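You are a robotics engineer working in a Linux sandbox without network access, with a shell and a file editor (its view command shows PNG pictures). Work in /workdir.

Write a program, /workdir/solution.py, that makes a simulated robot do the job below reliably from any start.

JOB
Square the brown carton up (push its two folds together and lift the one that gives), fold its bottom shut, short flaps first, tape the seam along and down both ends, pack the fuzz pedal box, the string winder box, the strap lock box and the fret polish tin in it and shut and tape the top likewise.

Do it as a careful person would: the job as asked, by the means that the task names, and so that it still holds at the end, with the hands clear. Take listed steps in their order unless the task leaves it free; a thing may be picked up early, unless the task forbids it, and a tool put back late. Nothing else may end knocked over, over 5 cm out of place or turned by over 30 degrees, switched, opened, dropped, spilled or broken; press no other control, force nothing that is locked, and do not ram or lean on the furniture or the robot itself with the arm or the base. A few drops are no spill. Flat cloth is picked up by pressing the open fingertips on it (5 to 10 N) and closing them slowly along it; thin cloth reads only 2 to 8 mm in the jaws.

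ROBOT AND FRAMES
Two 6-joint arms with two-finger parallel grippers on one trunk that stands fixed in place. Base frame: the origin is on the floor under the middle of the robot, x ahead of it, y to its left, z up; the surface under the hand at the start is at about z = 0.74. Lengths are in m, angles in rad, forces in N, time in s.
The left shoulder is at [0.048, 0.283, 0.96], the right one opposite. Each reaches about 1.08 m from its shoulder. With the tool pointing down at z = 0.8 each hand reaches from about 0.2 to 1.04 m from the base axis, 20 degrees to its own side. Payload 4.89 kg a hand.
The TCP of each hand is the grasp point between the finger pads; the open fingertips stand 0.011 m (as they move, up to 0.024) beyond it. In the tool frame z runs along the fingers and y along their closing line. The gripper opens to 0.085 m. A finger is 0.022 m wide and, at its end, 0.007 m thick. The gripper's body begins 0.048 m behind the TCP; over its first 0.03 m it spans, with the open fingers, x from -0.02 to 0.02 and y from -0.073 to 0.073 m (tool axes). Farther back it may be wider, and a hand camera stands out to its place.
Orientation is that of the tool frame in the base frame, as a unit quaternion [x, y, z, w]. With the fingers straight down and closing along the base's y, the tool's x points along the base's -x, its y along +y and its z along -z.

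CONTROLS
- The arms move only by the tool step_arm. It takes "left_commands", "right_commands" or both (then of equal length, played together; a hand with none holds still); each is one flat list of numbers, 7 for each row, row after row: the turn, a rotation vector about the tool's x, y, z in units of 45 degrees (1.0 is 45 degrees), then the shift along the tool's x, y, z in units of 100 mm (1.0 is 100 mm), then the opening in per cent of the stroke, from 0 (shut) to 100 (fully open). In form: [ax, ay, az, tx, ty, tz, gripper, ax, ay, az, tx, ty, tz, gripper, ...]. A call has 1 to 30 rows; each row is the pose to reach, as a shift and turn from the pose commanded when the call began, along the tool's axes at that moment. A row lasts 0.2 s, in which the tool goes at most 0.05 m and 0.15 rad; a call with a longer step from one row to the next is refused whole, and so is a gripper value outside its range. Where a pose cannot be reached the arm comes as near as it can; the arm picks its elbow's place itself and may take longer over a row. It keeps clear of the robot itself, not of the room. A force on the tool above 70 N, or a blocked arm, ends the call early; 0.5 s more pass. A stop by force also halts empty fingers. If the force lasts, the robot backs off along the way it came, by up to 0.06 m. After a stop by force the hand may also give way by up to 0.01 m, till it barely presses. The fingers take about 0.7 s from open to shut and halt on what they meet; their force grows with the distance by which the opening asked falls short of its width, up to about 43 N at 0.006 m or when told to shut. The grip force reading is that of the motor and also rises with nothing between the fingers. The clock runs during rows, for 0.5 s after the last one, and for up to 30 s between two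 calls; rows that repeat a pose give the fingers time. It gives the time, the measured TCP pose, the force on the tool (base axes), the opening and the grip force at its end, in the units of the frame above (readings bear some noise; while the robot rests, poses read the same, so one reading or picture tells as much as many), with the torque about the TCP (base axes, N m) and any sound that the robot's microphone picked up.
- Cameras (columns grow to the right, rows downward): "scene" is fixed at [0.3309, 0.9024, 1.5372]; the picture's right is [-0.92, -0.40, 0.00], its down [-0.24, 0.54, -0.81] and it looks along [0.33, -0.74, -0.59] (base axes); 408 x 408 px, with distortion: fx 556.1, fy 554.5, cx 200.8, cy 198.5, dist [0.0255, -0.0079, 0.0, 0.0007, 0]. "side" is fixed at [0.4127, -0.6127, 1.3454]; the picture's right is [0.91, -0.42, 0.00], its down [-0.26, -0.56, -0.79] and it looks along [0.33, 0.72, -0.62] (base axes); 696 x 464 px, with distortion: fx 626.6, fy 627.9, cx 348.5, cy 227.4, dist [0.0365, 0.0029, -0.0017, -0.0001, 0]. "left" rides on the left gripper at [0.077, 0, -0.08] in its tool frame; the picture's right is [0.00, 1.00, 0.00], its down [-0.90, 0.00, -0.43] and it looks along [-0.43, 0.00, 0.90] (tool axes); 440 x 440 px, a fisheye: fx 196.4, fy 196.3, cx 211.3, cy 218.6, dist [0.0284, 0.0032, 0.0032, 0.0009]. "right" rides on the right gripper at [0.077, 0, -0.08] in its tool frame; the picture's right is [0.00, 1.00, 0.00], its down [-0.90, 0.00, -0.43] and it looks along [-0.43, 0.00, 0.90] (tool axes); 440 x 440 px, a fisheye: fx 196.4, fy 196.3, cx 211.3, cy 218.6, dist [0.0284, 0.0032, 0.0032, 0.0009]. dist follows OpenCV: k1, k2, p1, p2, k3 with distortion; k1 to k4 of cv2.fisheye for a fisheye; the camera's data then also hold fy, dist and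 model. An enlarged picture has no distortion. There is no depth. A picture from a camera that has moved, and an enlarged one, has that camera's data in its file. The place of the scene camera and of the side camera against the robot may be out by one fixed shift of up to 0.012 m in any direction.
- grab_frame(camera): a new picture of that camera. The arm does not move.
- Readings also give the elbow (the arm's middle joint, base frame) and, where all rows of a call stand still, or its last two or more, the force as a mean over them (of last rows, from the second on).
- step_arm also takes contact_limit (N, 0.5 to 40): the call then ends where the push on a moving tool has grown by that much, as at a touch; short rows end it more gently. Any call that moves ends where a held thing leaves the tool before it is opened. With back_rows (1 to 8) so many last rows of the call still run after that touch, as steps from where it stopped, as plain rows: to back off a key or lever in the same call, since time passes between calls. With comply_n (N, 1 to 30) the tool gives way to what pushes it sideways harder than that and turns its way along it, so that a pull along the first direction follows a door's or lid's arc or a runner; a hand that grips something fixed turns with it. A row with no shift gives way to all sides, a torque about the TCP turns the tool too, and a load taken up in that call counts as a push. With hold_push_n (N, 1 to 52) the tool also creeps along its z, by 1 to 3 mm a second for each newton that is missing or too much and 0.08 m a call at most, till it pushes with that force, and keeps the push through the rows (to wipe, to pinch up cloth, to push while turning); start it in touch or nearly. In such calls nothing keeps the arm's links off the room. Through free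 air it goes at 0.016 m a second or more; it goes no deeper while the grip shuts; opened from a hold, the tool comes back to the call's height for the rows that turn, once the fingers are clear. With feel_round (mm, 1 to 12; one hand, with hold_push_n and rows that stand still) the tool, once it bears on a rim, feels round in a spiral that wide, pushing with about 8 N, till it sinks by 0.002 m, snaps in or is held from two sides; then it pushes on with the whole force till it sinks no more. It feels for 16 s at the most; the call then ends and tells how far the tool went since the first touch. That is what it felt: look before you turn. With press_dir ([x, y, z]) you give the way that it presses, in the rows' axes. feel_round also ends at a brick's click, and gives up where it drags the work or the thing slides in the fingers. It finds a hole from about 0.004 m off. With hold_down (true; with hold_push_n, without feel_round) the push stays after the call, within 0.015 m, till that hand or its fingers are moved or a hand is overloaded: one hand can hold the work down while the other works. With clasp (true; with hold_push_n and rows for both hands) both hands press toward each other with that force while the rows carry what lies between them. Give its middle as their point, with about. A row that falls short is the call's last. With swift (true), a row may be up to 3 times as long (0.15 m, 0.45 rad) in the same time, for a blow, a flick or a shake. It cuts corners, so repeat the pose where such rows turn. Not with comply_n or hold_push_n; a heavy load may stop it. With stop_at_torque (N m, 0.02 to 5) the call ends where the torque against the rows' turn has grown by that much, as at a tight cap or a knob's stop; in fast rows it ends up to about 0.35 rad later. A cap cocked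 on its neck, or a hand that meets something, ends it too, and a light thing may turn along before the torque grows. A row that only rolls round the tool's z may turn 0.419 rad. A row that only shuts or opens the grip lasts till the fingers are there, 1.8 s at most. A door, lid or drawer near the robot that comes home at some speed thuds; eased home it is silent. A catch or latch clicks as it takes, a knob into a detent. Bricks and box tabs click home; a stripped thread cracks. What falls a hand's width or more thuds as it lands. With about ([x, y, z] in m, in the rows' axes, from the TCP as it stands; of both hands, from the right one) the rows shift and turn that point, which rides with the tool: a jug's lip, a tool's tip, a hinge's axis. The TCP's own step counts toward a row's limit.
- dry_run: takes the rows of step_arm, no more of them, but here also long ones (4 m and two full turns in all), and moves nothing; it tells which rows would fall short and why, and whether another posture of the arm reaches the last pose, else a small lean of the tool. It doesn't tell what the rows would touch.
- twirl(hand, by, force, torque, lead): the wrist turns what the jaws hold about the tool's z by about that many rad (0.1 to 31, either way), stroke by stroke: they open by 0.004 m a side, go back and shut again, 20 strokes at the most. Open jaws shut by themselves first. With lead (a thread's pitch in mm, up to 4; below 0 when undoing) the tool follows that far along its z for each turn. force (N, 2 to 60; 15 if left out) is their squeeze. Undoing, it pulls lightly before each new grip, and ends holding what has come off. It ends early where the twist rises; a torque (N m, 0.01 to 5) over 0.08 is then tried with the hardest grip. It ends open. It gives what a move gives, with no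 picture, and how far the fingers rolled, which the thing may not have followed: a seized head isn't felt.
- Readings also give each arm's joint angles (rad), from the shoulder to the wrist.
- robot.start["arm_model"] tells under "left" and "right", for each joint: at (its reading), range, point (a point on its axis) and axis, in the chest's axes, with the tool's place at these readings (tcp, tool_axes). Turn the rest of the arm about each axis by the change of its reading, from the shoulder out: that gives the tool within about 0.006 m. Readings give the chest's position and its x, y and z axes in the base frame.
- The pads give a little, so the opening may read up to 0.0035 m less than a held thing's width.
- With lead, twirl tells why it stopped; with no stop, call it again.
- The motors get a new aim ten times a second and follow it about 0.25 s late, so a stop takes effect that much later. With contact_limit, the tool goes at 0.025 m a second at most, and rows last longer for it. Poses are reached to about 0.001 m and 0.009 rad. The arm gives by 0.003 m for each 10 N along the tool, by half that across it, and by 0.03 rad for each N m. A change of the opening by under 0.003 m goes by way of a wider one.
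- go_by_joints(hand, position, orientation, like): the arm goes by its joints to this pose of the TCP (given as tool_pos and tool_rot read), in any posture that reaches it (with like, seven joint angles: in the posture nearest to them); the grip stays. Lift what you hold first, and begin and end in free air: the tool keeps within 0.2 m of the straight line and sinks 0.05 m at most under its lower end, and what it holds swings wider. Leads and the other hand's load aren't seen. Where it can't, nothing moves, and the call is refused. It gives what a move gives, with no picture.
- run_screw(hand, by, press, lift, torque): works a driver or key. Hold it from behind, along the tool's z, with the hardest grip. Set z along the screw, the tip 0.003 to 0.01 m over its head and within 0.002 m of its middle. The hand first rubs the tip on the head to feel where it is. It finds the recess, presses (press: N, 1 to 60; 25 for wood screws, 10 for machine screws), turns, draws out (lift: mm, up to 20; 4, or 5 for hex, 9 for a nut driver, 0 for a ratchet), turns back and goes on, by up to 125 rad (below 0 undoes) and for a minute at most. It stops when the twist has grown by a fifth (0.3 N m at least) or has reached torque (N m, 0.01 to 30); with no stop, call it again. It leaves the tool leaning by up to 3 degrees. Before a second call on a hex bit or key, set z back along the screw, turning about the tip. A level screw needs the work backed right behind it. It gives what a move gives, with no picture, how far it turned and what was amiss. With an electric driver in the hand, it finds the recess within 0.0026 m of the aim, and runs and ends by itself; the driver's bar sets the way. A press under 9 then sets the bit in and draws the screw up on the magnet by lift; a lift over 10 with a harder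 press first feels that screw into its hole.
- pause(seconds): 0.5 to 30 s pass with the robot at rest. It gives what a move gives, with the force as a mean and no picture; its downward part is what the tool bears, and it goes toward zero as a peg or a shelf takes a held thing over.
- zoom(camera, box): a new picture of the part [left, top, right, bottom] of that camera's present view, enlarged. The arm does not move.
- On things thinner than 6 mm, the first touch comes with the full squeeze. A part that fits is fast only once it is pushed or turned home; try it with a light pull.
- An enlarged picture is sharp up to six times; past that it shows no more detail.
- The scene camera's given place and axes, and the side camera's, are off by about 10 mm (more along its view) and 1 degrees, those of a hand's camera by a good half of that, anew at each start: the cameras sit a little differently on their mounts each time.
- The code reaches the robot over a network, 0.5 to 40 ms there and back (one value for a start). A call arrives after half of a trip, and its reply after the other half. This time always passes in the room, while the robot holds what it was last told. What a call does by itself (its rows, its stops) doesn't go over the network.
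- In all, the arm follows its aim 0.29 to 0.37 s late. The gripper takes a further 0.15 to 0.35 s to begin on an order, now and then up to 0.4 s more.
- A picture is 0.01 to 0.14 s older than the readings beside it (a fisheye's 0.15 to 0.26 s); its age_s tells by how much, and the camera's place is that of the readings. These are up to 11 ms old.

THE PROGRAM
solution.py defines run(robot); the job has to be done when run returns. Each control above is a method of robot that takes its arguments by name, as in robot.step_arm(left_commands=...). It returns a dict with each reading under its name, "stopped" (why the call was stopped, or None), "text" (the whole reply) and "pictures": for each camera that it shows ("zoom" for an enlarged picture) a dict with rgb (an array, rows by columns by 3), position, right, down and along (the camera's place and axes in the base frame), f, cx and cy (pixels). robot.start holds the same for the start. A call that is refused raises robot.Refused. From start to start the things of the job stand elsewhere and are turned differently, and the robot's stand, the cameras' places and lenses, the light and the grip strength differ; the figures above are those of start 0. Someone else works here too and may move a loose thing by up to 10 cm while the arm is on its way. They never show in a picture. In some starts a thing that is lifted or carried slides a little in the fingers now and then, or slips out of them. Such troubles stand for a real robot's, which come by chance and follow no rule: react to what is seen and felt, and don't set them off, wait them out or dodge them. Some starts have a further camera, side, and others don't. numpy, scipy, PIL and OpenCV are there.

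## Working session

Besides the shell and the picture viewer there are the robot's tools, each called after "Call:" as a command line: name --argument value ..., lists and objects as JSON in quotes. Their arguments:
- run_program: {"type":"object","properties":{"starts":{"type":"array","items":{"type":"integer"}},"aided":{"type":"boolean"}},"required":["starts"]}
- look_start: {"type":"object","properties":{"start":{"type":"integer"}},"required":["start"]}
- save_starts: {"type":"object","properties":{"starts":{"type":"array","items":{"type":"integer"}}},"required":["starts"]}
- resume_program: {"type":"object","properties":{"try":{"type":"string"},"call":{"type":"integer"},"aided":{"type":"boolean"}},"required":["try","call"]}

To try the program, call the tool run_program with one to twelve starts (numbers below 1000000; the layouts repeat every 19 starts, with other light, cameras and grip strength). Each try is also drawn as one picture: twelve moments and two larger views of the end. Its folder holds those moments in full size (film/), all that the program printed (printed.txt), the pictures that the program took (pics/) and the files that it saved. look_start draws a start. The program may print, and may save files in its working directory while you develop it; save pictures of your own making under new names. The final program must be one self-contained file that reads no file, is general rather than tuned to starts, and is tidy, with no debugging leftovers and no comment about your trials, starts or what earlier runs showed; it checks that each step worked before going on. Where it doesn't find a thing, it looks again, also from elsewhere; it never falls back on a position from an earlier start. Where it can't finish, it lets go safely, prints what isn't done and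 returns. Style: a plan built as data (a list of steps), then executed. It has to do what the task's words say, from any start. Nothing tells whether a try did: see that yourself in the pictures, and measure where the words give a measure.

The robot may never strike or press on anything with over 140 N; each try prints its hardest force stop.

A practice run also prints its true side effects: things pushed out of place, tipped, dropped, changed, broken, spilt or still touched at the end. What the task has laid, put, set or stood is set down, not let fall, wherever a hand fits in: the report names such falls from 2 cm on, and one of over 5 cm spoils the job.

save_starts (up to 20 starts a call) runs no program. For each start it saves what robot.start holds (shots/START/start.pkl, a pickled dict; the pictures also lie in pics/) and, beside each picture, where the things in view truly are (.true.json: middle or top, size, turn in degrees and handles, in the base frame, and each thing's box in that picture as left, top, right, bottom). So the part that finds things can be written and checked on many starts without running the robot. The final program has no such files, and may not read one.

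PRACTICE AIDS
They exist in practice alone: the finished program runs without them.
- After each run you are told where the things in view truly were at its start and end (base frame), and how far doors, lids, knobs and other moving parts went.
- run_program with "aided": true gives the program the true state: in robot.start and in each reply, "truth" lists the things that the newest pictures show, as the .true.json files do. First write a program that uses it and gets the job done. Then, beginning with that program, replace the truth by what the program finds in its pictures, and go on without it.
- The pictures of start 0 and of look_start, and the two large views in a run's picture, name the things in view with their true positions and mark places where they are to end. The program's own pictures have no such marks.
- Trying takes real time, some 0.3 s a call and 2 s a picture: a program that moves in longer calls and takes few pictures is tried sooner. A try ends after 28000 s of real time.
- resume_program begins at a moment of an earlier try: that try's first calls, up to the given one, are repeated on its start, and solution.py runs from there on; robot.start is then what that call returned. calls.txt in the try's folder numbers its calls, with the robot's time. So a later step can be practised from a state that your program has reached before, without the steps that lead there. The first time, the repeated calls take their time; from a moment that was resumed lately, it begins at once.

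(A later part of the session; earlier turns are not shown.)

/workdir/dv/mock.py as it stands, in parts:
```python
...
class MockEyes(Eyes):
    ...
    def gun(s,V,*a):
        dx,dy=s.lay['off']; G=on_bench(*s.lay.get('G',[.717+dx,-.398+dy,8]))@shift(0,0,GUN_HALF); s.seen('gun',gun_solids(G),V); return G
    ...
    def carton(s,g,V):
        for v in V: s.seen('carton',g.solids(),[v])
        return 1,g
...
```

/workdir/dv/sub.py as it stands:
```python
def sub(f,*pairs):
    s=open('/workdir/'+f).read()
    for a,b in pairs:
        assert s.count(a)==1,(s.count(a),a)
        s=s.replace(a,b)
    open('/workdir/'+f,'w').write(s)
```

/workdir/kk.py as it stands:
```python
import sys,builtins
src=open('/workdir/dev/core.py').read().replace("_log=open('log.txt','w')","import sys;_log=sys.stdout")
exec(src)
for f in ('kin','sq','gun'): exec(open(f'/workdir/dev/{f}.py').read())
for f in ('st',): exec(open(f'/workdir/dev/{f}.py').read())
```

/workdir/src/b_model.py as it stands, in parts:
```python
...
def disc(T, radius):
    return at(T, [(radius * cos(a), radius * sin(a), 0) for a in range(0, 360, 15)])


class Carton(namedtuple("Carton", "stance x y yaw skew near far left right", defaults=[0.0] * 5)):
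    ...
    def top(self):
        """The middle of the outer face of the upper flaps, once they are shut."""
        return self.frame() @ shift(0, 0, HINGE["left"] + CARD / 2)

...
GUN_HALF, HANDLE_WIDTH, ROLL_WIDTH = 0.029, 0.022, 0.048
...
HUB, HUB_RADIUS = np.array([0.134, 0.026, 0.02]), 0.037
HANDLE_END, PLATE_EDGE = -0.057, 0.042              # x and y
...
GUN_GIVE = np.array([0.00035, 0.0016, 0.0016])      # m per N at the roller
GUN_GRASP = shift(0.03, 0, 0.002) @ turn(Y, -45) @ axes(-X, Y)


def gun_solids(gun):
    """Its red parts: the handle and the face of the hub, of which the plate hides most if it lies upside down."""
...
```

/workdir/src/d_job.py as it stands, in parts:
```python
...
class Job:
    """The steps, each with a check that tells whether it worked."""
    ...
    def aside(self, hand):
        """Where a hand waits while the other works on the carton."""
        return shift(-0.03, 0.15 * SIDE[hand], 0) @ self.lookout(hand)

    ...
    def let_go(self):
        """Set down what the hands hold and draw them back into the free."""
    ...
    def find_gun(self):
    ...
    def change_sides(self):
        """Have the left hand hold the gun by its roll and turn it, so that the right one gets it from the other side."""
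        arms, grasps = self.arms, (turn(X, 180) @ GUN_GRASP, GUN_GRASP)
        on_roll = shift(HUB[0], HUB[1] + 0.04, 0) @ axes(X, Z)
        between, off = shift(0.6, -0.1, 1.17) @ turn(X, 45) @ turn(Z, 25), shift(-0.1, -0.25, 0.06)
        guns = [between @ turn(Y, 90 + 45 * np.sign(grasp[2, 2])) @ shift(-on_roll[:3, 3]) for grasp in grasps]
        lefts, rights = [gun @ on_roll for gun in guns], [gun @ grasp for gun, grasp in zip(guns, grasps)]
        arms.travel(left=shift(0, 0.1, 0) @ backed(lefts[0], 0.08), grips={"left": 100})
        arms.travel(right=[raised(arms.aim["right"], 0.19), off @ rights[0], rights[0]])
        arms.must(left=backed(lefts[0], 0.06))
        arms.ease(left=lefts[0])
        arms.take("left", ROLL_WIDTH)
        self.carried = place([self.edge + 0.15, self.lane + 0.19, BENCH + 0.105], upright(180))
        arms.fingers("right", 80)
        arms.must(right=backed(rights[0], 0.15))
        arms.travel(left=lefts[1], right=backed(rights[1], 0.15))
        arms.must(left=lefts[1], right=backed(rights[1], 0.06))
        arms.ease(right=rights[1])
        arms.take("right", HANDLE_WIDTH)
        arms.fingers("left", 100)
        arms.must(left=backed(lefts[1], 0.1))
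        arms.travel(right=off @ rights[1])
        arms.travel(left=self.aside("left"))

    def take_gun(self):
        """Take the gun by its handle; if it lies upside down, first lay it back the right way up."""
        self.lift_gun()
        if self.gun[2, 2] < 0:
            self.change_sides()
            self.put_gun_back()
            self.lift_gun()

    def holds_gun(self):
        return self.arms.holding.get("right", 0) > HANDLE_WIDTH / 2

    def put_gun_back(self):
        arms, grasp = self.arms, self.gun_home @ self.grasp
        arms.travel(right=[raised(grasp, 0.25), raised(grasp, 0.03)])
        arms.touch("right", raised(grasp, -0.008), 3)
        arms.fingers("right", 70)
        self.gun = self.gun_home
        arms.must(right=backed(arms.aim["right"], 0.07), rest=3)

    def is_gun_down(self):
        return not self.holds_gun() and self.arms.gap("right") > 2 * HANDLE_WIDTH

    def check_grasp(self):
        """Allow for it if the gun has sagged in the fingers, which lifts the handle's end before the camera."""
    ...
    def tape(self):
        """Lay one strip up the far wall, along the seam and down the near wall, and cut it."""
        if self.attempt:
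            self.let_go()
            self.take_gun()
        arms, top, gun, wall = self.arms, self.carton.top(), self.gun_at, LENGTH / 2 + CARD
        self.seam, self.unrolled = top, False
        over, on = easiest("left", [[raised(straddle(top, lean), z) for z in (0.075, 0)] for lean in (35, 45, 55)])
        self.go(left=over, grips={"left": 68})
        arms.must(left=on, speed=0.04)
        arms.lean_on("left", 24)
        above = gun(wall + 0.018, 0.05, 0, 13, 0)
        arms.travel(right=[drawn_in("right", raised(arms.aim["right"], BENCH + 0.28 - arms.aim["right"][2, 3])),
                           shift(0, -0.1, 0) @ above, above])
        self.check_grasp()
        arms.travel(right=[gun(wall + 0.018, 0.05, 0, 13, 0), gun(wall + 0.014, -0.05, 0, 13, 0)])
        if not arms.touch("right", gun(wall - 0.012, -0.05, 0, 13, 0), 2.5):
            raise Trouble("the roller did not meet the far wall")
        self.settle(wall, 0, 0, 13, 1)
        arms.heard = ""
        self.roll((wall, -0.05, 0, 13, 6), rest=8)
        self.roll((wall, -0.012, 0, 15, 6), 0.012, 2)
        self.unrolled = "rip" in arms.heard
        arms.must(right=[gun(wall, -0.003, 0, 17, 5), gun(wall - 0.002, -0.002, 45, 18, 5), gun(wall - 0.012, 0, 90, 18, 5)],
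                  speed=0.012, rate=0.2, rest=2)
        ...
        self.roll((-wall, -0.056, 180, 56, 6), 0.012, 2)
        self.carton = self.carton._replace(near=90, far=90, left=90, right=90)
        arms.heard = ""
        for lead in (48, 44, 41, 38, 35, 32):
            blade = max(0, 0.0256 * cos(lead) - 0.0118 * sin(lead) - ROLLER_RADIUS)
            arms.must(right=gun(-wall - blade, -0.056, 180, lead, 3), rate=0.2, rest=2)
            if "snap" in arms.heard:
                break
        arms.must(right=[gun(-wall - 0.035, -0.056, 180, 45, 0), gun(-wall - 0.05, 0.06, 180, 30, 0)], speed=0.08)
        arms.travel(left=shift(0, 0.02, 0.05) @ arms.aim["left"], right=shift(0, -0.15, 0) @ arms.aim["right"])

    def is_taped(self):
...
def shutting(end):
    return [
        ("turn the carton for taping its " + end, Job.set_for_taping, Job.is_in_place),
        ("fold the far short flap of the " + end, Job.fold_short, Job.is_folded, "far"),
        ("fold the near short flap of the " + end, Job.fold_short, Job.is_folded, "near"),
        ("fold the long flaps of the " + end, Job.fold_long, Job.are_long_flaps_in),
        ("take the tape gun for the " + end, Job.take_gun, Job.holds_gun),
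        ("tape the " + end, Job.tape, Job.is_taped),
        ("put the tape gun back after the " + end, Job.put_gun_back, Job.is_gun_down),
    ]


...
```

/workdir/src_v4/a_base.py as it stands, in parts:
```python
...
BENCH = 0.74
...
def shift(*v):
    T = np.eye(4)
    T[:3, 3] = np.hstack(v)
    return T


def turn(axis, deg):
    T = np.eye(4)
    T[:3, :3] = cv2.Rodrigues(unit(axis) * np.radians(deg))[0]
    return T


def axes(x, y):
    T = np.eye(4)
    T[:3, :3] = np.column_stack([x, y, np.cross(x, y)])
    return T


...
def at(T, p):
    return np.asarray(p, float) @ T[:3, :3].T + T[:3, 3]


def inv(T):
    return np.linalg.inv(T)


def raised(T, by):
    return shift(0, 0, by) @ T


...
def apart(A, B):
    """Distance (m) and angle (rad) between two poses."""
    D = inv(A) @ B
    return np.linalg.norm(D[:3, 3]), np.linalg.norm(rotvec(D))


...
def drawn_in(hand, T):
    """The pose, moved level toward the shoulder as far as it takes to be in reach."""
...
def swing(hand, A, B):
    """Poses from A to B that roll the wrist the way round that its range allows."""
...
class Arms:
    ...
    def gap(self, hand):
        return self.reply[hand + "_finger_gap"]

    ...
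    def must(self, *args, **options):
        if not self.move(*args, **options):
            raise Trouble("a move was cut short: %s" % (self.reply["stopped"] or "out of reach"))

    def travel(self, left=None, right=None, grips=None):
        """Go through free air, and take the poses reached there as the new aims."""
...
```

View /workdir/v/a.png

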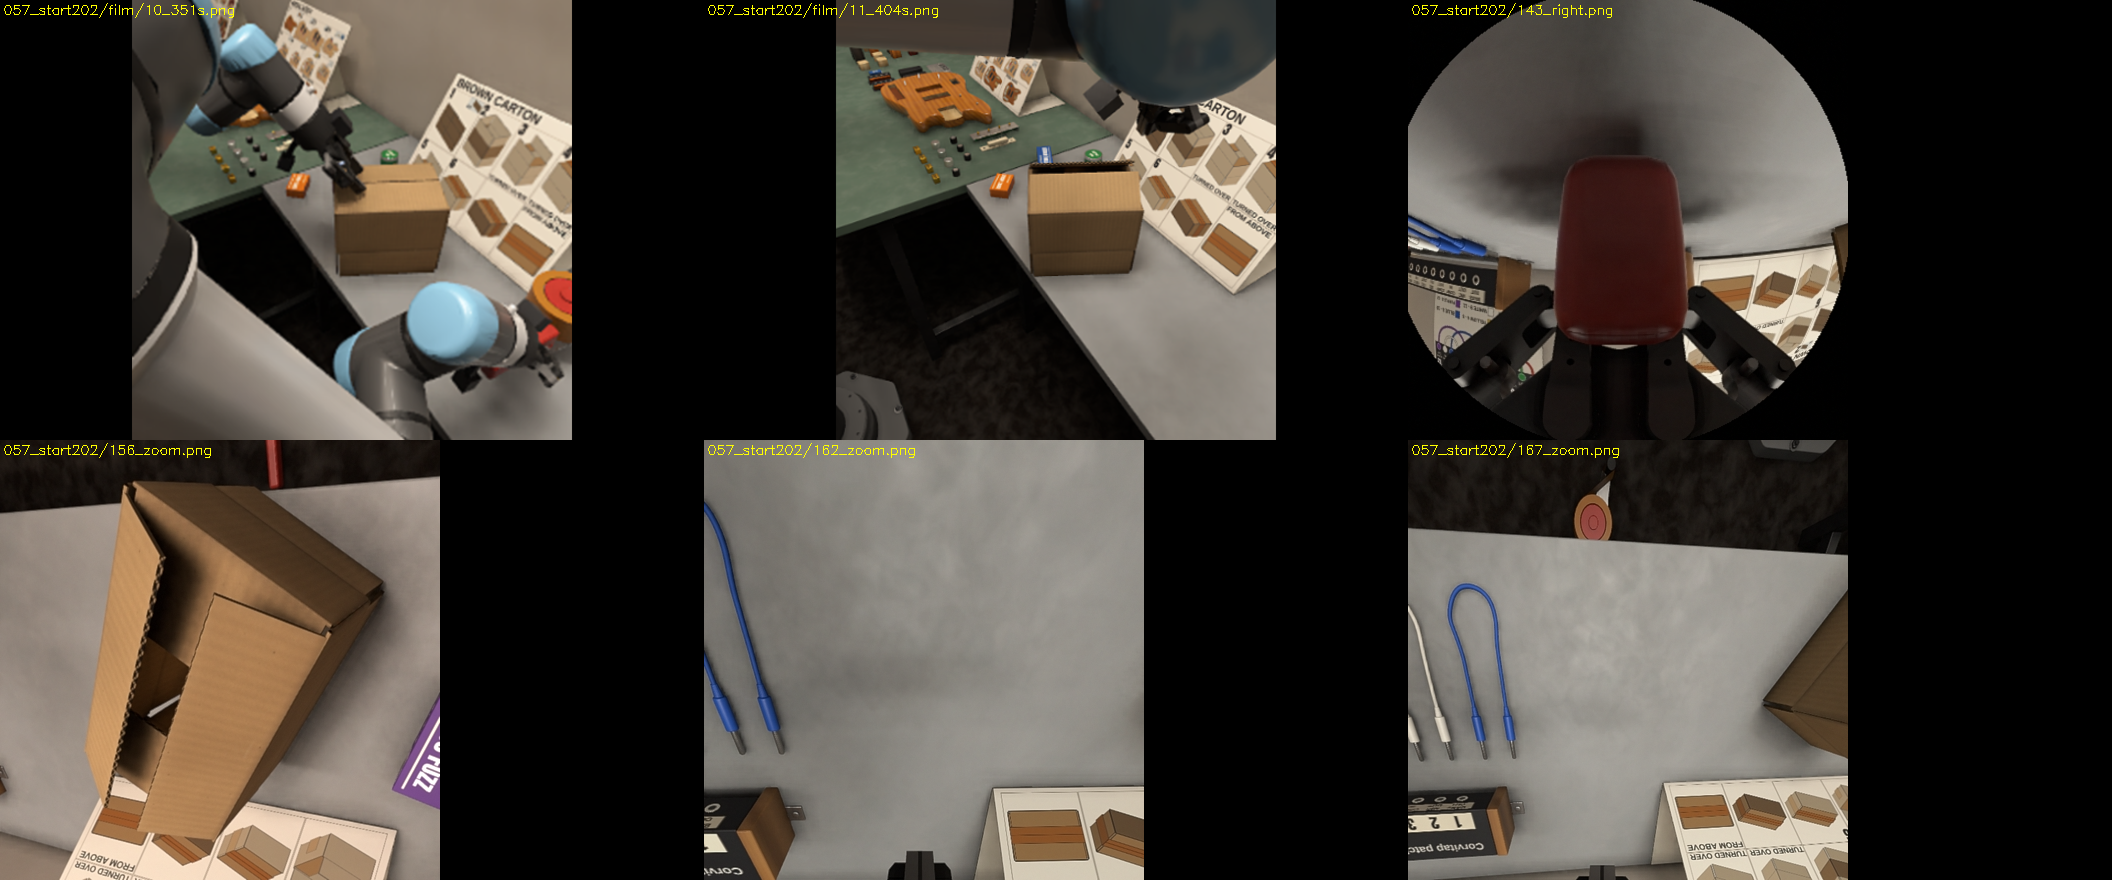

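```bash
cd /workdir && sed -n 60,140p dv/mock.py; cat geo.py | head -80; cat dv/data.py | head -40
```

```text
        for v in V: s.seen('cal',g.solids(),[v])
        return g
    def fold(s,*a): return 60
    def taped(s,*a): return np.arange(26)>0
class MockArms(Arms):
    def touch(s,*a,**k):
        s.robot.job.mock_touch=True; r=Arms.touch(s,*a,**k); s.robot.job.mock_touch=False; return r
    def take(s,h,w): s.robot.width[h]=w; Arms.take(s,h,w)
Eyes0=Eyes; Eyes=MockEyes
def one(n,deep,only):
    r=Fake(n); job=Job(r); job.arms.__class__=MockArms; job.eyes.lay=LAY[n]; r.job=job.eyes.job=job; job.mock_touch=False
    if 'patch' in globals(): patch(job)
    room=geo.room(*LAY[n]['off']); out=[]; prev={}
    for k,(what,step,check,*args) in enumerate(PLAN+[('end',Job.let_go,lambda j:1)]):
        r.rows=[]; job.earlier=None; step(job,*args); job.earlier=None
        if not check(job,*args): print('check fails',what)
        bad={}
        if only and k not in only: prev={}; continue
        def note(key,v,txt=''):
            if key not in bad or v<bad[key][0]: bad[key]=(v,txt)
        for i,(T,g,c,held,items,moving,ln) in enumerate(r.rows):
            for h in moving:
                q,reach=joints(h,T[h]); m=np.minimum(q-JOINT_RANGE[:,0],JOINT_RANGE[:,1]-q)
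                if reach<.004: note((ln,h[0],'reach'),reach)
                if m.min()<.04: note((ln,h[0],f'j{m.argmin()+1}'),m.min()/10)
                if h in prev and np.abs(q-prev[h]).max()>.6: note((ln,h[0],'JUMP'),0)
                prev[h]=q
            if deep and (i%3==0 or i==len(r.rows)-1) and c is not None:
                B={h:geo.body(h,T[h],g[h]) for h in HANDS}
                if held is not None: B['right'].update(geo.gunbody(T['right']@inv(held)))
                obs=dict(room); obs.update({i.name[:6]:(i.pose@shift(0,0,i.size[2]/2),np.array(i.size)/2) for i in items.values() if not(args and getattr(args[0],'name','')==i.name)})
                if held is None: obs.update(roll=(job.gun@shift(.134,.0245,0),np.array([.055,.055,.029])),handle=(job.gun,np.array([.07,.011,.016])))
                for h in moving:
                    for d,a,b in geo.clear(B[h],obs,.006):
                        if not(b=='bench' and a in('pad','roll','roller','plate','handle')) and not(b=='handle' and a=='pad'): note((ln,h[0],a+'/'+b),d)
                    for d,a,b in geo.clear({k:v for k,v in B[h].items() if k not in('roller','plate') and (k!='pad' or step in(Job.pack,Job.push_aside))},dict(enumerate(c.panels())),.004):
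                        if step in(Job.pack,Job.push_aside) or 'C' in deep: note((ln,h[0],f'{a}/C{b}'),d)
                if np.linalg.norm(T['left'][:3,3]-T['right'][:3,3])<.7:
                    for d,a,b in geo.between(B['left'],B['right'],.06)[:1]:
                        if d<.01 or {a,b}&{'w1','w2','w3','knob','fore','body'}: note((ln,'l',a+'/r.'+b),d)
        if bad: print(f'{n:2d} {k:2d} {what[:14]:14s}',' '.join(f'{a}{b}:{c}{v*1000:+.0f}' for (a,b,c),(v,_) in bad.items())[:230])
    return r
if __name__=='__main__':
    ls=range(19) if sys.argv[1]=='all' else eval('['+sys.argv[1]+']')
    for n in ls: r=one(n,sys.argv[2] if len(sys.argv)>2 and sys.argv[2]!='-' else '',eval('['+sys.argv[3]+']') if len(sys.argv)>3 else None)
    print('calls',r.calls,'pics',r.pics,'time',r.time)
from kk import *
def boxpts(lo,hi,st=0.006):
    ax=[np.linspace(a,b,max(2,int(np.ceil((b-a)/st))+1)) for a,b in zip(lo,hi)]
    P=np.stack(np.meshgrid(*ax,indexing='ij'),-1).reshape(-1,3)
    return P[((np.abs(P-lo)<1e-9)|(np.abs(P-hi)<1e-9)).any(1)]
def segpts(a,b,hx,r,st=0.006):
    out=[]
    for s in np.linspace(0,1,max(2,int(np.hypot(a[0]-b[0],a[1]-b[1])/st)+1)):
        y,z=a[0]*(1-s)+b[0]*s,a[1]*(1-s)+b[1]*s
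        for x in np.linspace(-hx,hx,5):
            for t in np.arange(6)*np.pi/3: out.append([x,y+r*np.cos(t),z+r*np.sin(t)])
    return np.array(out)
def cyl(a,b,r,st=0.012):
    a=np.array(a,float);b=np.array(b,float);u=unit(b-a);v=unit(np.cross(u,[.3,.5,.81]));w=np.cross(u,v)
    t=np.linspace(0,2*np.pi,max(8,int(2*np.pi*r/st)),endpoint=False)
    ring=np.outer(np.cos(t),v)+np.outer(np.sin(t),w)
    return np.vstack([a+(b-a)*s+ring*r for s in np.linspace(0,1,int(np.linalg.norm(b-a)/st)+2)]+[e+ring*r*k for e in(a,b) for k in(.3,.65)])
from functools import lru_cache
SPH=np.random.default_rng(0).normal(size=(150,3)); SPH/=np.linalg.norm(SPH,axis=1,keepdims=True)
@lru_cache(None)
def hand(g):
    h=g*0.000425; t=tip(g); parts={}
    pad=np.vstack([boxpts(np.array([-.011,h,t-.0375]),np.array([.011,h+.007,t]),.004),boxpts(np.array([-.011,h+.007,t-.0375]),np.array([.011,h+.0115,t-.007]),.005)])
    k=(h+.021+.003*g/100,t-.05); o=(np.interp(g,[0,50,100],[.057,.063,.064]),np.interp(g,[0,50,100],[-.070,-.081,-.094]))
    f2=segpts((h+.008,t-.042),k,.0135,.006); f3=segpts(k,o,.0135,.006); f5=segpts(o,(.035,-.085),.0135,.006)
    f4=segpts((h+.008,t-.055),(.013,-.083),.018,.006)
    m=lambda P:np.vstack([P,P*[1,-1,1]])
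    parts['pad']=m(pad); parts['link']=m(np.vstack([f2,f3,f4,f5,segpts((.015,-.056),(.034,-.085),.018,.008)]))
    parts['body']=cyl([0,0,-.101],[0,0,-.19],.037,.009)
    parts['plug']=boxpts(np.array([-.053,-.017,-.117]),np.array([-.031,.017,-.082]),.008)
    c=boxpts(np.array([-.0125,-.0125,-.0125]),np.array([.0125,.0125,.0125]),.008)@rot(Y,-25.4).T+[.079,0,-.097]
    parts['cam']=np.vstack([c,cyl([.036,0,-.119],[.07,0,-.103],.004,.006)])
    return parts
def body(h,T,g,arm=True):
    parts={k:at(T,v) for k,v in hand(int(round(g))).items()}
    if arm:
        q,_,p=ik(h,T); zt=T[:3,2]; n=unit(p['w1']-p['w2']); e=unit(p['w3']-p['w2'])
        parts['w3']=cyl(p['w3']-zt*.058,p['w3']+zt*.06,.04,.02)
        parts['w2']=cyl(p['w2']-e*.058,p['w2']+e*.06,.04,.02)
        parts['w1']=cyl(p['w1']+n*.058,p['w2'],.04,.02)
        parts['fore']=cyl(p['elbow'],p['w1'],.045,.03)
        parts['knob']=p['w1']+.07*SPH
    return parts
def box(T,lo,hi):
    lo=np.array(lo,float);hi=np.array(hi,float); return (T@shift((lo+hi)/2),np.abs(hi-lo)/2)
def sdf(B,P):
    d=np.abs(at(inv(B[0]),P))-B[1]
    return np.linalg.norm(np.maximum(d,0),axis=1)+np.minimum(d.max(1),0)
def tube(C,th,bot=(0,0,0,0),top=(0,0,0,0)):
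    """lying frame: x along the tube, front wall on z=0; flaps front,right,back,left"""
    u=np.array([0,-np.cos(rad(th)),np.sin(rad(th))])*.137
    A=np.array([0,.0985,.0015]);B=np.array([0,-.0985,.0015]); out={}
    for n,a,b,fb,ft in zip(('front','right','back','left'),(A,B,B+u,A+u),(B,B+u,A+u,A),bot,top):
        y=unit(a-b); F=C@pose((a+b)/2,np.column_stack([X,y,np.cross(X,y)])); L=np.linalg.norm(a-b)/2
        out[n]=box(F,[-.0505,-L,-.0015],[.0505,L,.0015])
        out[n+'B']=box(F@about([-.0505,0,0],Y,fb),[-.1205,-L+.003,-.0015],[-.0505,L-.003,.0015])
        out[n+'T']=box(F@about([.0505,0,0],Y,-ft),[.1205,-L+.003,-.0015],[.0505,L-.003,.0015])
    return out
def room(dx=0,dy=0):
    R=shift(dx,dy,0)
    return dict(bench=box(R,[.6,-1.2,.70],[1.15,.295,.74]),green=box(R,[.24,.295,.7],[1.15,1,.745]),bits=box(R,[.52,.34,.7],[1.15,1,.765]),
      card=box(R@about([.905,0,.74],Y,30),[.905,-.31,.74],[.93,.12,1.06]))
def clear(parts,obs,lim=0.02,skip=()):
    r=[]
    for k,P in parts.items():
        for n,B in obs.items():
            if (k,n) in skip: continue
            d=sdf(B,P).min()
            if d<lim: r.append((d,k,n))
    return sorted(r)
def show(r,n=4): return ' '.join(f'{k}/{o}:{d*1000:.0f}' for d,k,o in r[:n])
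def between(A,B,lim=.05):
    from scipy.spatial import cKDTree
    r=[]
    for k,P in A.items():
        t=cKDTree(P)
        for n,Q in B.items():
            d=t.query(Q)[0].min()
            if d<lim: r.append((d,k,n))
    return sorted(r)
"""offline access to the saved looks"""
import sys,glob,pickle,os,json,time
os.chdir('/workdir')
for f in ('a_base','b_model','c_eyes'): exec(compile(open(f'src/{f}.py').read(),f,'exec'))
from scipy.optimize import least_squares as _lsq
_h=open('dv/harness.py').read(); exec(_h[_h.index('def true_carton'):_h.index('def note')]); exec(_h[_h.index('def fm'):_h.index('def _line')])
DEBUG=True; NOTES=[]
def note(*a): NOTES.append(' '.join(map(str,a)))
exec(_h[_h.index('def dT'):_h.index('def seen_carton')])
np.set_printoptions(precision=3,suppress=True,linewidth=200)
LAY=json.load(open('layouts.json'))
def looks(pat,kinds=None):
    for f in sorted(glob.glob(f'runs/{pat}/look_*.pkl')):
        d=pickle.load(open(f,'rb')); d['file']=f; d['run']=f.split('/')[1]; d['id']=d['run'].replace('_start','s')+'/'+f[-7:-4]
        if kinds and d['kind'] not in kinds: continue
        if d['kind'] in('carton','calibrate','peek'): d['guess']=Carton(*d['guess'])
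        yield d
def sheet(ims,cols,h=330,out='v/a.png',labels=None):
    ims=[cv2.resize(i,(int(i.shape[1]*h/i.shape[0]),h),interpolation=cv2.INTER_AREA) for i in ims]
    w=max(i.shape[1] for i in ims); M=np.zeros((-(-len(ims)//cols)*h,cols*w,3),np.uint8)
    for k,i in enumerate(ims):
        if i.ndim==2: i=np.dstack([i]*3)
        i=np.ascontiguousarray(i)
        if labels: cv2.putText(i,labels[k],(3,12),0,.4,(255,255,0),1)
        M[k//cols*h:k//cols*h+h,k%cols*w:k%cols*w+i.shape[1]]=i
    cv2.imwrite(out,M[...,::-1])
class OffEyes(Eyes):
    def __init__(s,d):
        s.mount=d['mount']; s.error=dict(d.get('error') or dict.fromkeys(HANDS,np.eye(4))); s.white=dict(d.get('white') or dict.fromkeys(HANDS,np.ones(3))); s.lit=dict(d.get('lit',{}))
    def views(s,d):
        return [View(v['hand'],dict(rgb=v['rgb'],position=v['given'][:3,3],right=v['given'][:3,0],along=v['given'][:3,2],f=v['f'],cx=v['centre'][0],cy=v['centre'][1]),v['tool'],s.error[v['hand']],s.white[v['hand']]) for v in d['views']]
def draw(v,solids,like=None,col=(0,255,0)):
    im=np.clip(v.rgb,0,255).astype(np.uint8)
    if like is not None: im=np.dstack([im[...,0],im[...,1],(like*255).astype(np.uint8)])
    im=np.ascontiguousarray(im); cs,_=cv2.findContours(v.cover(solids),cv2.RETR_LIST,cv2.CHAIN_APPROX_NONE); cv2.drawContours(im,cs,-1,col,1); return im
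def dc(c,t): return f'dx{(c.x-t.x)*1000:+5.1f} dy{(c.y-t.y)*1000:+5.1f} yaw{c.yaw-t.yaw:+5.1f} sk{c.skew-t.skew:+5.1f} f{fm(np.subtract(c[5:],t[5:]))}'
def white_of(v):
    l=np.log(v.rgb+4); u=l[...,0]-l[...,1]; w=l[...,2]-l[...,1]
    P=np.array([[[x,y,.74] for y in np.arange(-.6,.1,.004)] for x in np.arange(.6,.9,.004)]); px=v.project(P)
    u,w,g=[sample(a,px) for a in (u,w,v.rgb[...,1])]; ok=(np.abs(u)<.13)&(np.abs(w)<.16)&(g>80)
```

```bash
cd /workdir && grep -n -A12 "def gunbody" geo.py; python3 - <<'EOF'
exec(open('/workdir/dv/sub.py').read())
sub('src/b_model.py',
('''GUN_GRASP = shift(0.03, 0, 0.002) @ turn(Y, -45) @ axes(-X, Y)
''','''GUN_GRASP = shift(0.03, 0, 0.002) @ turn(Y, -45) @ axes(-X, Y)
GUN_HULL = np.vstack([disc(shift(x, y, z), radius) for z in (-GUN_HALF, GUN_HALF)
                      for x, y, radius in ((HANDLE_END + 0.011, 0, 0.011), (*HUB[:2], 0.056), (0.228, -0.023, 0.023))])
'''))
sub('src/d_job.py',
('''        arms.travel(right=off @ rights[1])
        arms.travel(left=self.aside("left"))
''','''        arms.travel(right=off @ rights[1])
        arms.travel(left=self.aside("left"))
        arms.travel(right=raised(self.gun_home @ GUN_GRASP, 0.25))
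'''),
('''    def put_gun_back(self):
        arms, grasp = self.arms, self.gun_home @ self.grasp
        arms.travel(right=[raised(grasp, 0.25), raised(grasp, 0.03)])
''','''    def carry_gun(self, goal):
        """Bring the gun to a pose, turning it low over the free part of the bench to the right of the carton."""
        def low(T):
            hull = at(T @ inv(self.grasp), GUN_HULL)
            (x, y, _), z = hull.max(0), hull[:, 2].min()
            return drawn_in("right", shift(self.edge + 0.28 - x, min(0, self.carton.y - 0.15 - y), BENCH + 0.04 - z) @ T)

        start = self.arms.aim["right"]
        way = [low(T) for T in [start] + swing("right", start, goal)]
        over = drawn_in("right", raised(way[0], max(0, start[2, 3] - way[0][2, 3])))
        self.arms.must(right=[over, *way], speed=0.15, rate=0.6)
        self.arms.travel(right=goal)

    def put_gun_back(self):
        arms, grasp = self.arms, self.gun_home @ self.grasp
        self.carry_gun(raised(grasp, 0.03))
'''),
('''    def is_gun_down(self):
        return not self.holds_gun() and self.arms.gap("right") > 2 * HANDLE_WIDTH
''','''    def restore_gun(self):
        """Look where the gun lies, and fetch it back if it fell on the way."""
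        self.find_gun()
        if not self.is_gun_back():
            self.take_gun()
            self.put_gun_back()
            self.find_gun()

    def is_gun_back(self):
        gone, turned = apart(self.gun, self.gun_home)
        return gone < 0.025 and turned < 0.3
'''),
('''        """Lay one strip up the far wall, along the seam and down the near wall, and cut it."""
        if self.attempt:
            self.let_go()
            self.take_gun()
''','''        """Lay one strip up the far wall, along the seam and down the near wall, cut it and put the gun back."""
        if not self.holds_gun():
            self.take_gun()
'''),
('''        above = gun(wall + 0.018, 0.05, 0, 13, 0)
        arms.travel(right=[drawn_in("right", raised(arms.aim["right"], BENCH + 0.28 - arms.aim["right"][2, 3])),
                           shift(0, -0.1, 0) @ above, above])
        self.check_grasp()
        arms.travel(right=[gun(wall + 0.018, 0.05, 0, 13, 0), gun(wall + 0.014, -0.05, 0, 13, 0)])
''','''        self.carry_gun(shift(-0.13 * top[:3, 1]) @ gun(wall + 0.022, -0.05, 0, 13, 0))
        self.check_grasp()
        arms.travel(right=gun(wall + 0.014, -0.05, 0, 13, 0))
'''),
('''        arms.must(right=[gun(-wall - 0.035, -0.056, 180, 45, 0), gun(-wall - 0.05, 0.06, 180, 30, 0)], speed=0.08)
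        arms.travel(left=shift(0, 0.02, 0.05) @ arms.aim["left"], right=shift(0, -0.15, 0) @ arms.aim["right"])
''','''        arms.must(right=[gun(-wall - 0.035, -0.056, 180, 45, 0), gun(-wall - 0.04, 0.05, 180, 30, 0)], speed=0.08)
        self.put_gun_back()
        arms.travel(left=shift(0, 0.02, 0.05) @ arms.aim["left"])
'''),
('''        ("put the tape gun back after the " + end, Job.put_gun_back, Job.is_gun_down),''','''        ("have the tape gun back in its place after the " + end, Job.restore_gun, Job.is_gun_back),'''))
EOF
time python3 dv/mock.py all C 7,8,10,11,12,24,25,27,28,29 2>&1 | cut -c1-260
```

```text
95:def gunbody(G): return {k:at(G,v) for k,v in gunpts().items()}
96-OFF=[(0,0),(.1,-.05),(0,-.15),(0,-.05),(-.05,-.05),(.05,-.1),(-.05,0),(0,-.1),(-.05,-.15),(0,-.2),(.1,-.1),(.05,-.2),(.05,0)]
97-def worst(h,f,offs=OFF):
98-    """f(room shift)->list of poses; the worst reach, joint margin (joint), sin q5"""
99-    M=np.array([margin(h,T) for o in offs for T in f(shift(*o,0))]); i=M[:,1].argmin()
100-    return f'{M[:,0].min():+.3f} j{int(M[i,2])}:{M[i,1]:+.2f} s{M[:,3].min():.2f}'
 0  7 fold the far s 292r:link/C4-0
 0 10 take the tape  340r:link/handle+1
 0 11 tape the botto 452l:link/C10+3 453l:link/C10-2 453l:link/C7-1 432r:roll/C10-1 432r:roll/C7-1
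 0 24 fold the far s 292r:link/C4-0
 0 27 take the tape  340r:link/handle+1
 0 28 tape the top   452l:link/C10+3 453l:link/C10-2 453l:link/C7-1 432r:roll/C10-1 432r:roll/C7-1
 1  7 fold the far s 292r:link/C4-0
 1 10 take the tape  340r:link/handle+1
 1 11 tape the botto 452l:link/C10+3 453l:link/C10-2 453l:link/C7-1 432r:roll/C10-1 432r:roll/C7-1
 1 24 fold the far s 292r:link/C4-0
 1 27 take the tape  340r:link/handle+1
 1 28 tape the top   452l:link/C10+3 453l:link/C10-2 453l:link/C7-1 432r:roll/C10-1 432r:roll/C7-1
 2  7 fold the far s 292r:link/C4-0
 2 10 take the tape  340r:link/handle+1
 2 11 tape the botto 452l:link/C10+3 453l:link/C10-2 453l:link/C7-1 457r:roll/C10-0 457r:roll/C7+2 432r:roll/C10-1 432r:roll/C7-2 472l:link/C10-1
 2 24 fold the far s 292r:link/C4-0
 2 27 take the tape  340r:link/handle+1
 2 28 tape the top   452l:link/C10+3 453l:link/C10-2 453l:link/C7-1 457r:roll/C10-0 457r:roll/C7+2 432r:roll/C10-1 432r:roll/C7-2 472l:link/C10-1
 3  7 fold the far s 292r:link/C4-0
 3 10 take the tape  340r:link/handle+1
 3 11 tape the botto 452l:link/C10+3 453l:link/C10-2 453l:link/C7-1 432r:roll/C10-1 432r:roll/C7-1
 3 24 fold the far s 292r:link/C4-0
 3 27 take the tape  340r:link/handle+1
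 3 28 tape the top   452l:link/C10+3 453l:link/C10-2 453l:link/C7-1 432r:roll/C10-1 432r:roll/C7-1
 4  7 fold the far s 292r:link/C4-0
 4 10 take the tape  340r:link/handle+1
 4 11 tape the botto 452l:link/C10+3 453l:link/C10-2 453l:link/C7-1 432r:roll/C10-1 432r:roll/C7-1
 4 24 fold the far s 292r:link/C4-0
 4 27 take the tape  340r:link/handle+1
 4 28 tape the top   452l:link/C10+3 453l:link/C10-2 453l:link/C7-1 432r:roll/C10-1 432r:roll/C7-1
 5  7 fold the far s 292r:link/C4-0
 5 10 take the tape  340r:link/handle+1
 5 11 tape the botto 452l:link/C10+3 453l:link/C10-2 453l:link/C7-1 457r:roll/C10-0 457r:roll/C7+2 432r:roll/C10-1 432r:roll/C7-2 472l:link/C10-1
 5 24 fold the far s 292r:link/C4-0
 5 27 take the tape  340r:link/handle+1
 5 28 tape the top   452l:link/C10+3 453l:link/C10-2 453l:link/C7-1 457r:roll/C10-0 457r:roll/C7+2 432r:roll/C10-1 432r:roll/C7-2 472l:link/C10-1
 6  7 fold the far s 292r:link/C4-0
 6 10 take the tape  340r:link/handle+1
 6 11 tape the botto 452l:link/C10+3 453l:link/C10-2 453l:link/C7-1 432r:roll/C10-1 432r:roll/C7-1
 6 24 fold the far s 292r:link/C4-0
 6 27 take the tape  340r:link/handle+1
 6 28 tape the top   452l:link/C10+3 453l:link/C10-2 453l:link/C7-1 432r:roll/C10-1 432r:roll/C7-1
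 7  7 fold the far s 292r:link/C4-0
 7 10 take the tape  340r:link/handle+1
 7 11 tape the botto 452l:link/C10+3 453l:link/C10-2 453l:link/C7-1 457r:roll/C10+2 457r:roll/C7+3 432r:roll/C10-1 432r:roll/C7-1
 7 24 fold the far s 292r:link/C4-0
 7 27 take the tape  340r:link/handle+1
 7 28 tape the top   452l:link/C10+3 453l:link/C10-2 453l:link/C7-1 457r:roll/C10+2 457r:roll/C7+3 432r:roll/C10-1 432r:roll/C7-1
 8  7 fold the far s 292r:link/C4-0
 8 10 take the tape  340r:link/handle+1
 8 11 tape the botto 452l:link/C10+3 453l:link/C10-2 453l:link/C7-1 457r:roll/C10+2 457r:roll/C7+3 432r:roll/C10-1 432r:roll/C7-1
 8 24 fold the far s 292r:link/C4-0
 8 27 take the tape  340r:link/handle+1
 8 28 tape the top   452l:link/C10+3 453l:link/C10-2 453l:link/C7-1 457r:roll/C10+2 457r:roll/C7+3 432r:roll/C10-1 432r:roll/C7-1
 9  7 fold the far s 292r:link/C4-0
 9 10 take the tape  340r:link/handle+1
 9 11 tape the botto 452l:link/C10+3 453l:link/C10-2 453l:link/C7-1 457r:roll/C10-0 457r:roll/C7+2 432r:roll/C10-1 432r:roll/C7-2 472l:link/C10-1
 9 24 fold the far s 292r:link/C4-0
 9 27 take the tape  340r:link/handle+1
 9 28 tape the top   452l:link/C10+3 453l:link/C10-2 453l:link/C7-1 457r:roll/C10-0 457r:roll/C7+2 432r:roll/C10-1 432r:roll/C7-2 472l:link/C10-1
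10  7 fold the far s 292r:link/C4-0
10 10 take the tape  340r:link/handle+1
10 11 tape the botto 452l:link/C10+3 453l:link/C10-2 453l:link/C7-1 432r:roll/C10-1 432r:roll/C7-1
10 24 fold the far s 292r:link/C4-0
10 27 take the tape  340r:link/handle+1
10 28 tape the top   452l:link/C10+3 453l:link/C10-2 453l:link/C7-1 432r:roll/C10-1 432r:roll/C7-1
11  7 fold the far s 292r:link/C4-0
11 10 take the tape  340r:link/handle+1
11 11 tape the botto 452l:link/C10+3 453l:link/C10-2 453l:link/C7-1 432r:roll/C10-1 432r:roll/C7-1
11 24 fold the far s 292r:link/C4-0
11 27 take the tape  340r:link/handle+1
11 28 tape the top   452l:link/C10+3 453l:link/C10-2 453l:link/C7-1 432r:roll/C10-1 432r:roll/C7-1
12  7 fold the far s 292r:link/C4-0
12 10 take the tape  340r:link/handle+1
12 11 tape the botto 452l:link/C10+3 453l:link/C10-2 453l:link/C7-1 432r:roll/C10-1 432r:roll/C7-1
12 24 fold the far s 292r:link/C4-0
12 27 take the tape  340r:link/handle+1
12 28 tape the top   452l:link/C10+3 453l:link/C10-2 453l:link/C7-1 432r:roll/C10-1 432r:roll/C7-1
13  7 fold the far s 292r:link/C4-0
13 10 take the tape  340r:link/handle+1
13 11 tape the botto 452l:link/C10+3 453l:link/C10-2 453l:link/C7-1 457r:roll/C10+2 457r:roll/C7+3 432r:roll/C10-1 432r:roll/C7-1
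   only partly in view strap lock box 0.875
13 24 fold the far s 292r:link/C4-0
13 27 take the tape  340r:link/handle+1
13 28 tape the top   452l:link/C10+3 453l:link/C10-2 453l:link/C7-1 457r:roll/C10+2 457r:roll/C7+3 432r:roll/C10-1 432r:roll/C7-1
14  7 fold the far s 292r:link/C4-0
14 10 take the tape  340r:link/handle+1
14 11 tape the botto 452l:link/C10+3 453l:link/C10-2 453l:link/C7-1 457r:roll/C10-0 457r:roll/C7+2 432r:roll/C10-1 432r:roll/C7-2 472l:link/C10-1
14 24 fold the far s 292r:link/C4-0
14 27 take the tape  340r:link/handle+1
14 28 tape the top   452l:link/C10+3 453l:link/C10-2 453l:link/C7-1 457r:roll/C10-0 457r:roll/C7+2 432r:roll/C10-1 432r:roll/C7-2 472l:link/C10-1
15  7 fold the far s 292r:link/C4-0
15 10 take the tape  340r:link/handle+1
15 11 tape the botto 452l:link/C10+3 453l:link/C10-2 453l:link/C7-1 432r:roll/C10-1 432r:roll/C7-1
15 24 fold the far s 292r:link/C4-0
15 27 take the tape  340r:link/handle+1
15 28 tape the top   452l:link/C10+3 453l:link/C10-2 453l:link/C7-1 432r:roll/C10-1 432r:roll/C7-1
16  7 fold the far s 292r:link/C4-0
16 10 take the tape  340r:link/handle+1
16 11 tape the botto 452l:link/C10+3 453l:link/C10-2 453l:link/C7-1 432r:roll/C10-1 432r:roll/C7-1
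16 24 fold the far s 292r:link/C4-0
16 27 take the tape  340r:link/handle+1
16 28 tape the top   452l:link/C10+3 453l:link/C10-2 453l:link/C7-1 432r:roll/C10-1 432r:roll/C7-1
17  7 fold the far s 292r:link/C4-0
17 10 take the tape  340r:link/handle+1
17 11 tape the botto 452l:link/C10+3 453l:link/C10-2 453l:link/C7-1 457r:roll/C10+2 457r:roll/C7+3 432r:roll/C10-1 432r:roll/C7-1
17 24 fold the far s 292r:link/C4-0
17 27 take the tape  340r:link/handle+1
17 28 tape the top   452l:link/C10+3 453l:link/C10-2 453l:link/C7-1 457r:roll/C10+2 457r:roll/C7+3 432r:roll/C10-1 432r:roll/C7-1
18  7 fold the far s 292r:link/C4-0
18 10 take the tape  340r:link/handle+1
18 11 tape the botto 452l:link/C10+3 453l:link/C10-2 453l:link/C7-1 432r:roll/C10-1 432r:roll/C7-1
18 24 fold the far s 292r:link/C4-0
18 27 take the tape  340r:link/handle+1
18 28 tape the top   452l:link/C10+3 453l:link/C10-2 453l:link/C7-1 432r:roll/C10-1 432r:roll/C7-1
calls 294 pics 68 time 1021.8000000000003
real	6m54.877s
user	6m54.384s
sys	0m0.413s
```

```bash
cd /workdir && cat dv/sum; ./mk
```

```text
#!/bin/bash
# sum RUN: short report for each start
cd /workdir; for d in runs/$1*; do echo "$d $(tail -1 $d/log.txt) $(grep -c '^\[' $d/log.txt) moves"; grep -E "^!!|CRASH" $d/log.txt | grep -v "packed, shut\|Not done" | cut -c1-170
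echo "   $(sed -n '/== 4 /,/== 10/p' $d/log.txt | grep -E 'SEEN 0' | awk '{printf "%s ", $6}') end $(grep 'SEEN 0' $d/log.txt | tail -1 | awk '{print $6}') | minshare $(grep 'SEEN 0' $d/log.txt | awk '{print $2}' | sort | head -1) | NONE $(grep -E 'SEEN (item|inside|gun).*NONE' $d/log.txt | awk '{printf "%s-%s ",$2,$3}') | $(grep taped $d/log.txt | grep -v '!!' | grep '\.' | awk '{printf "%s ",$2}')"; done
```

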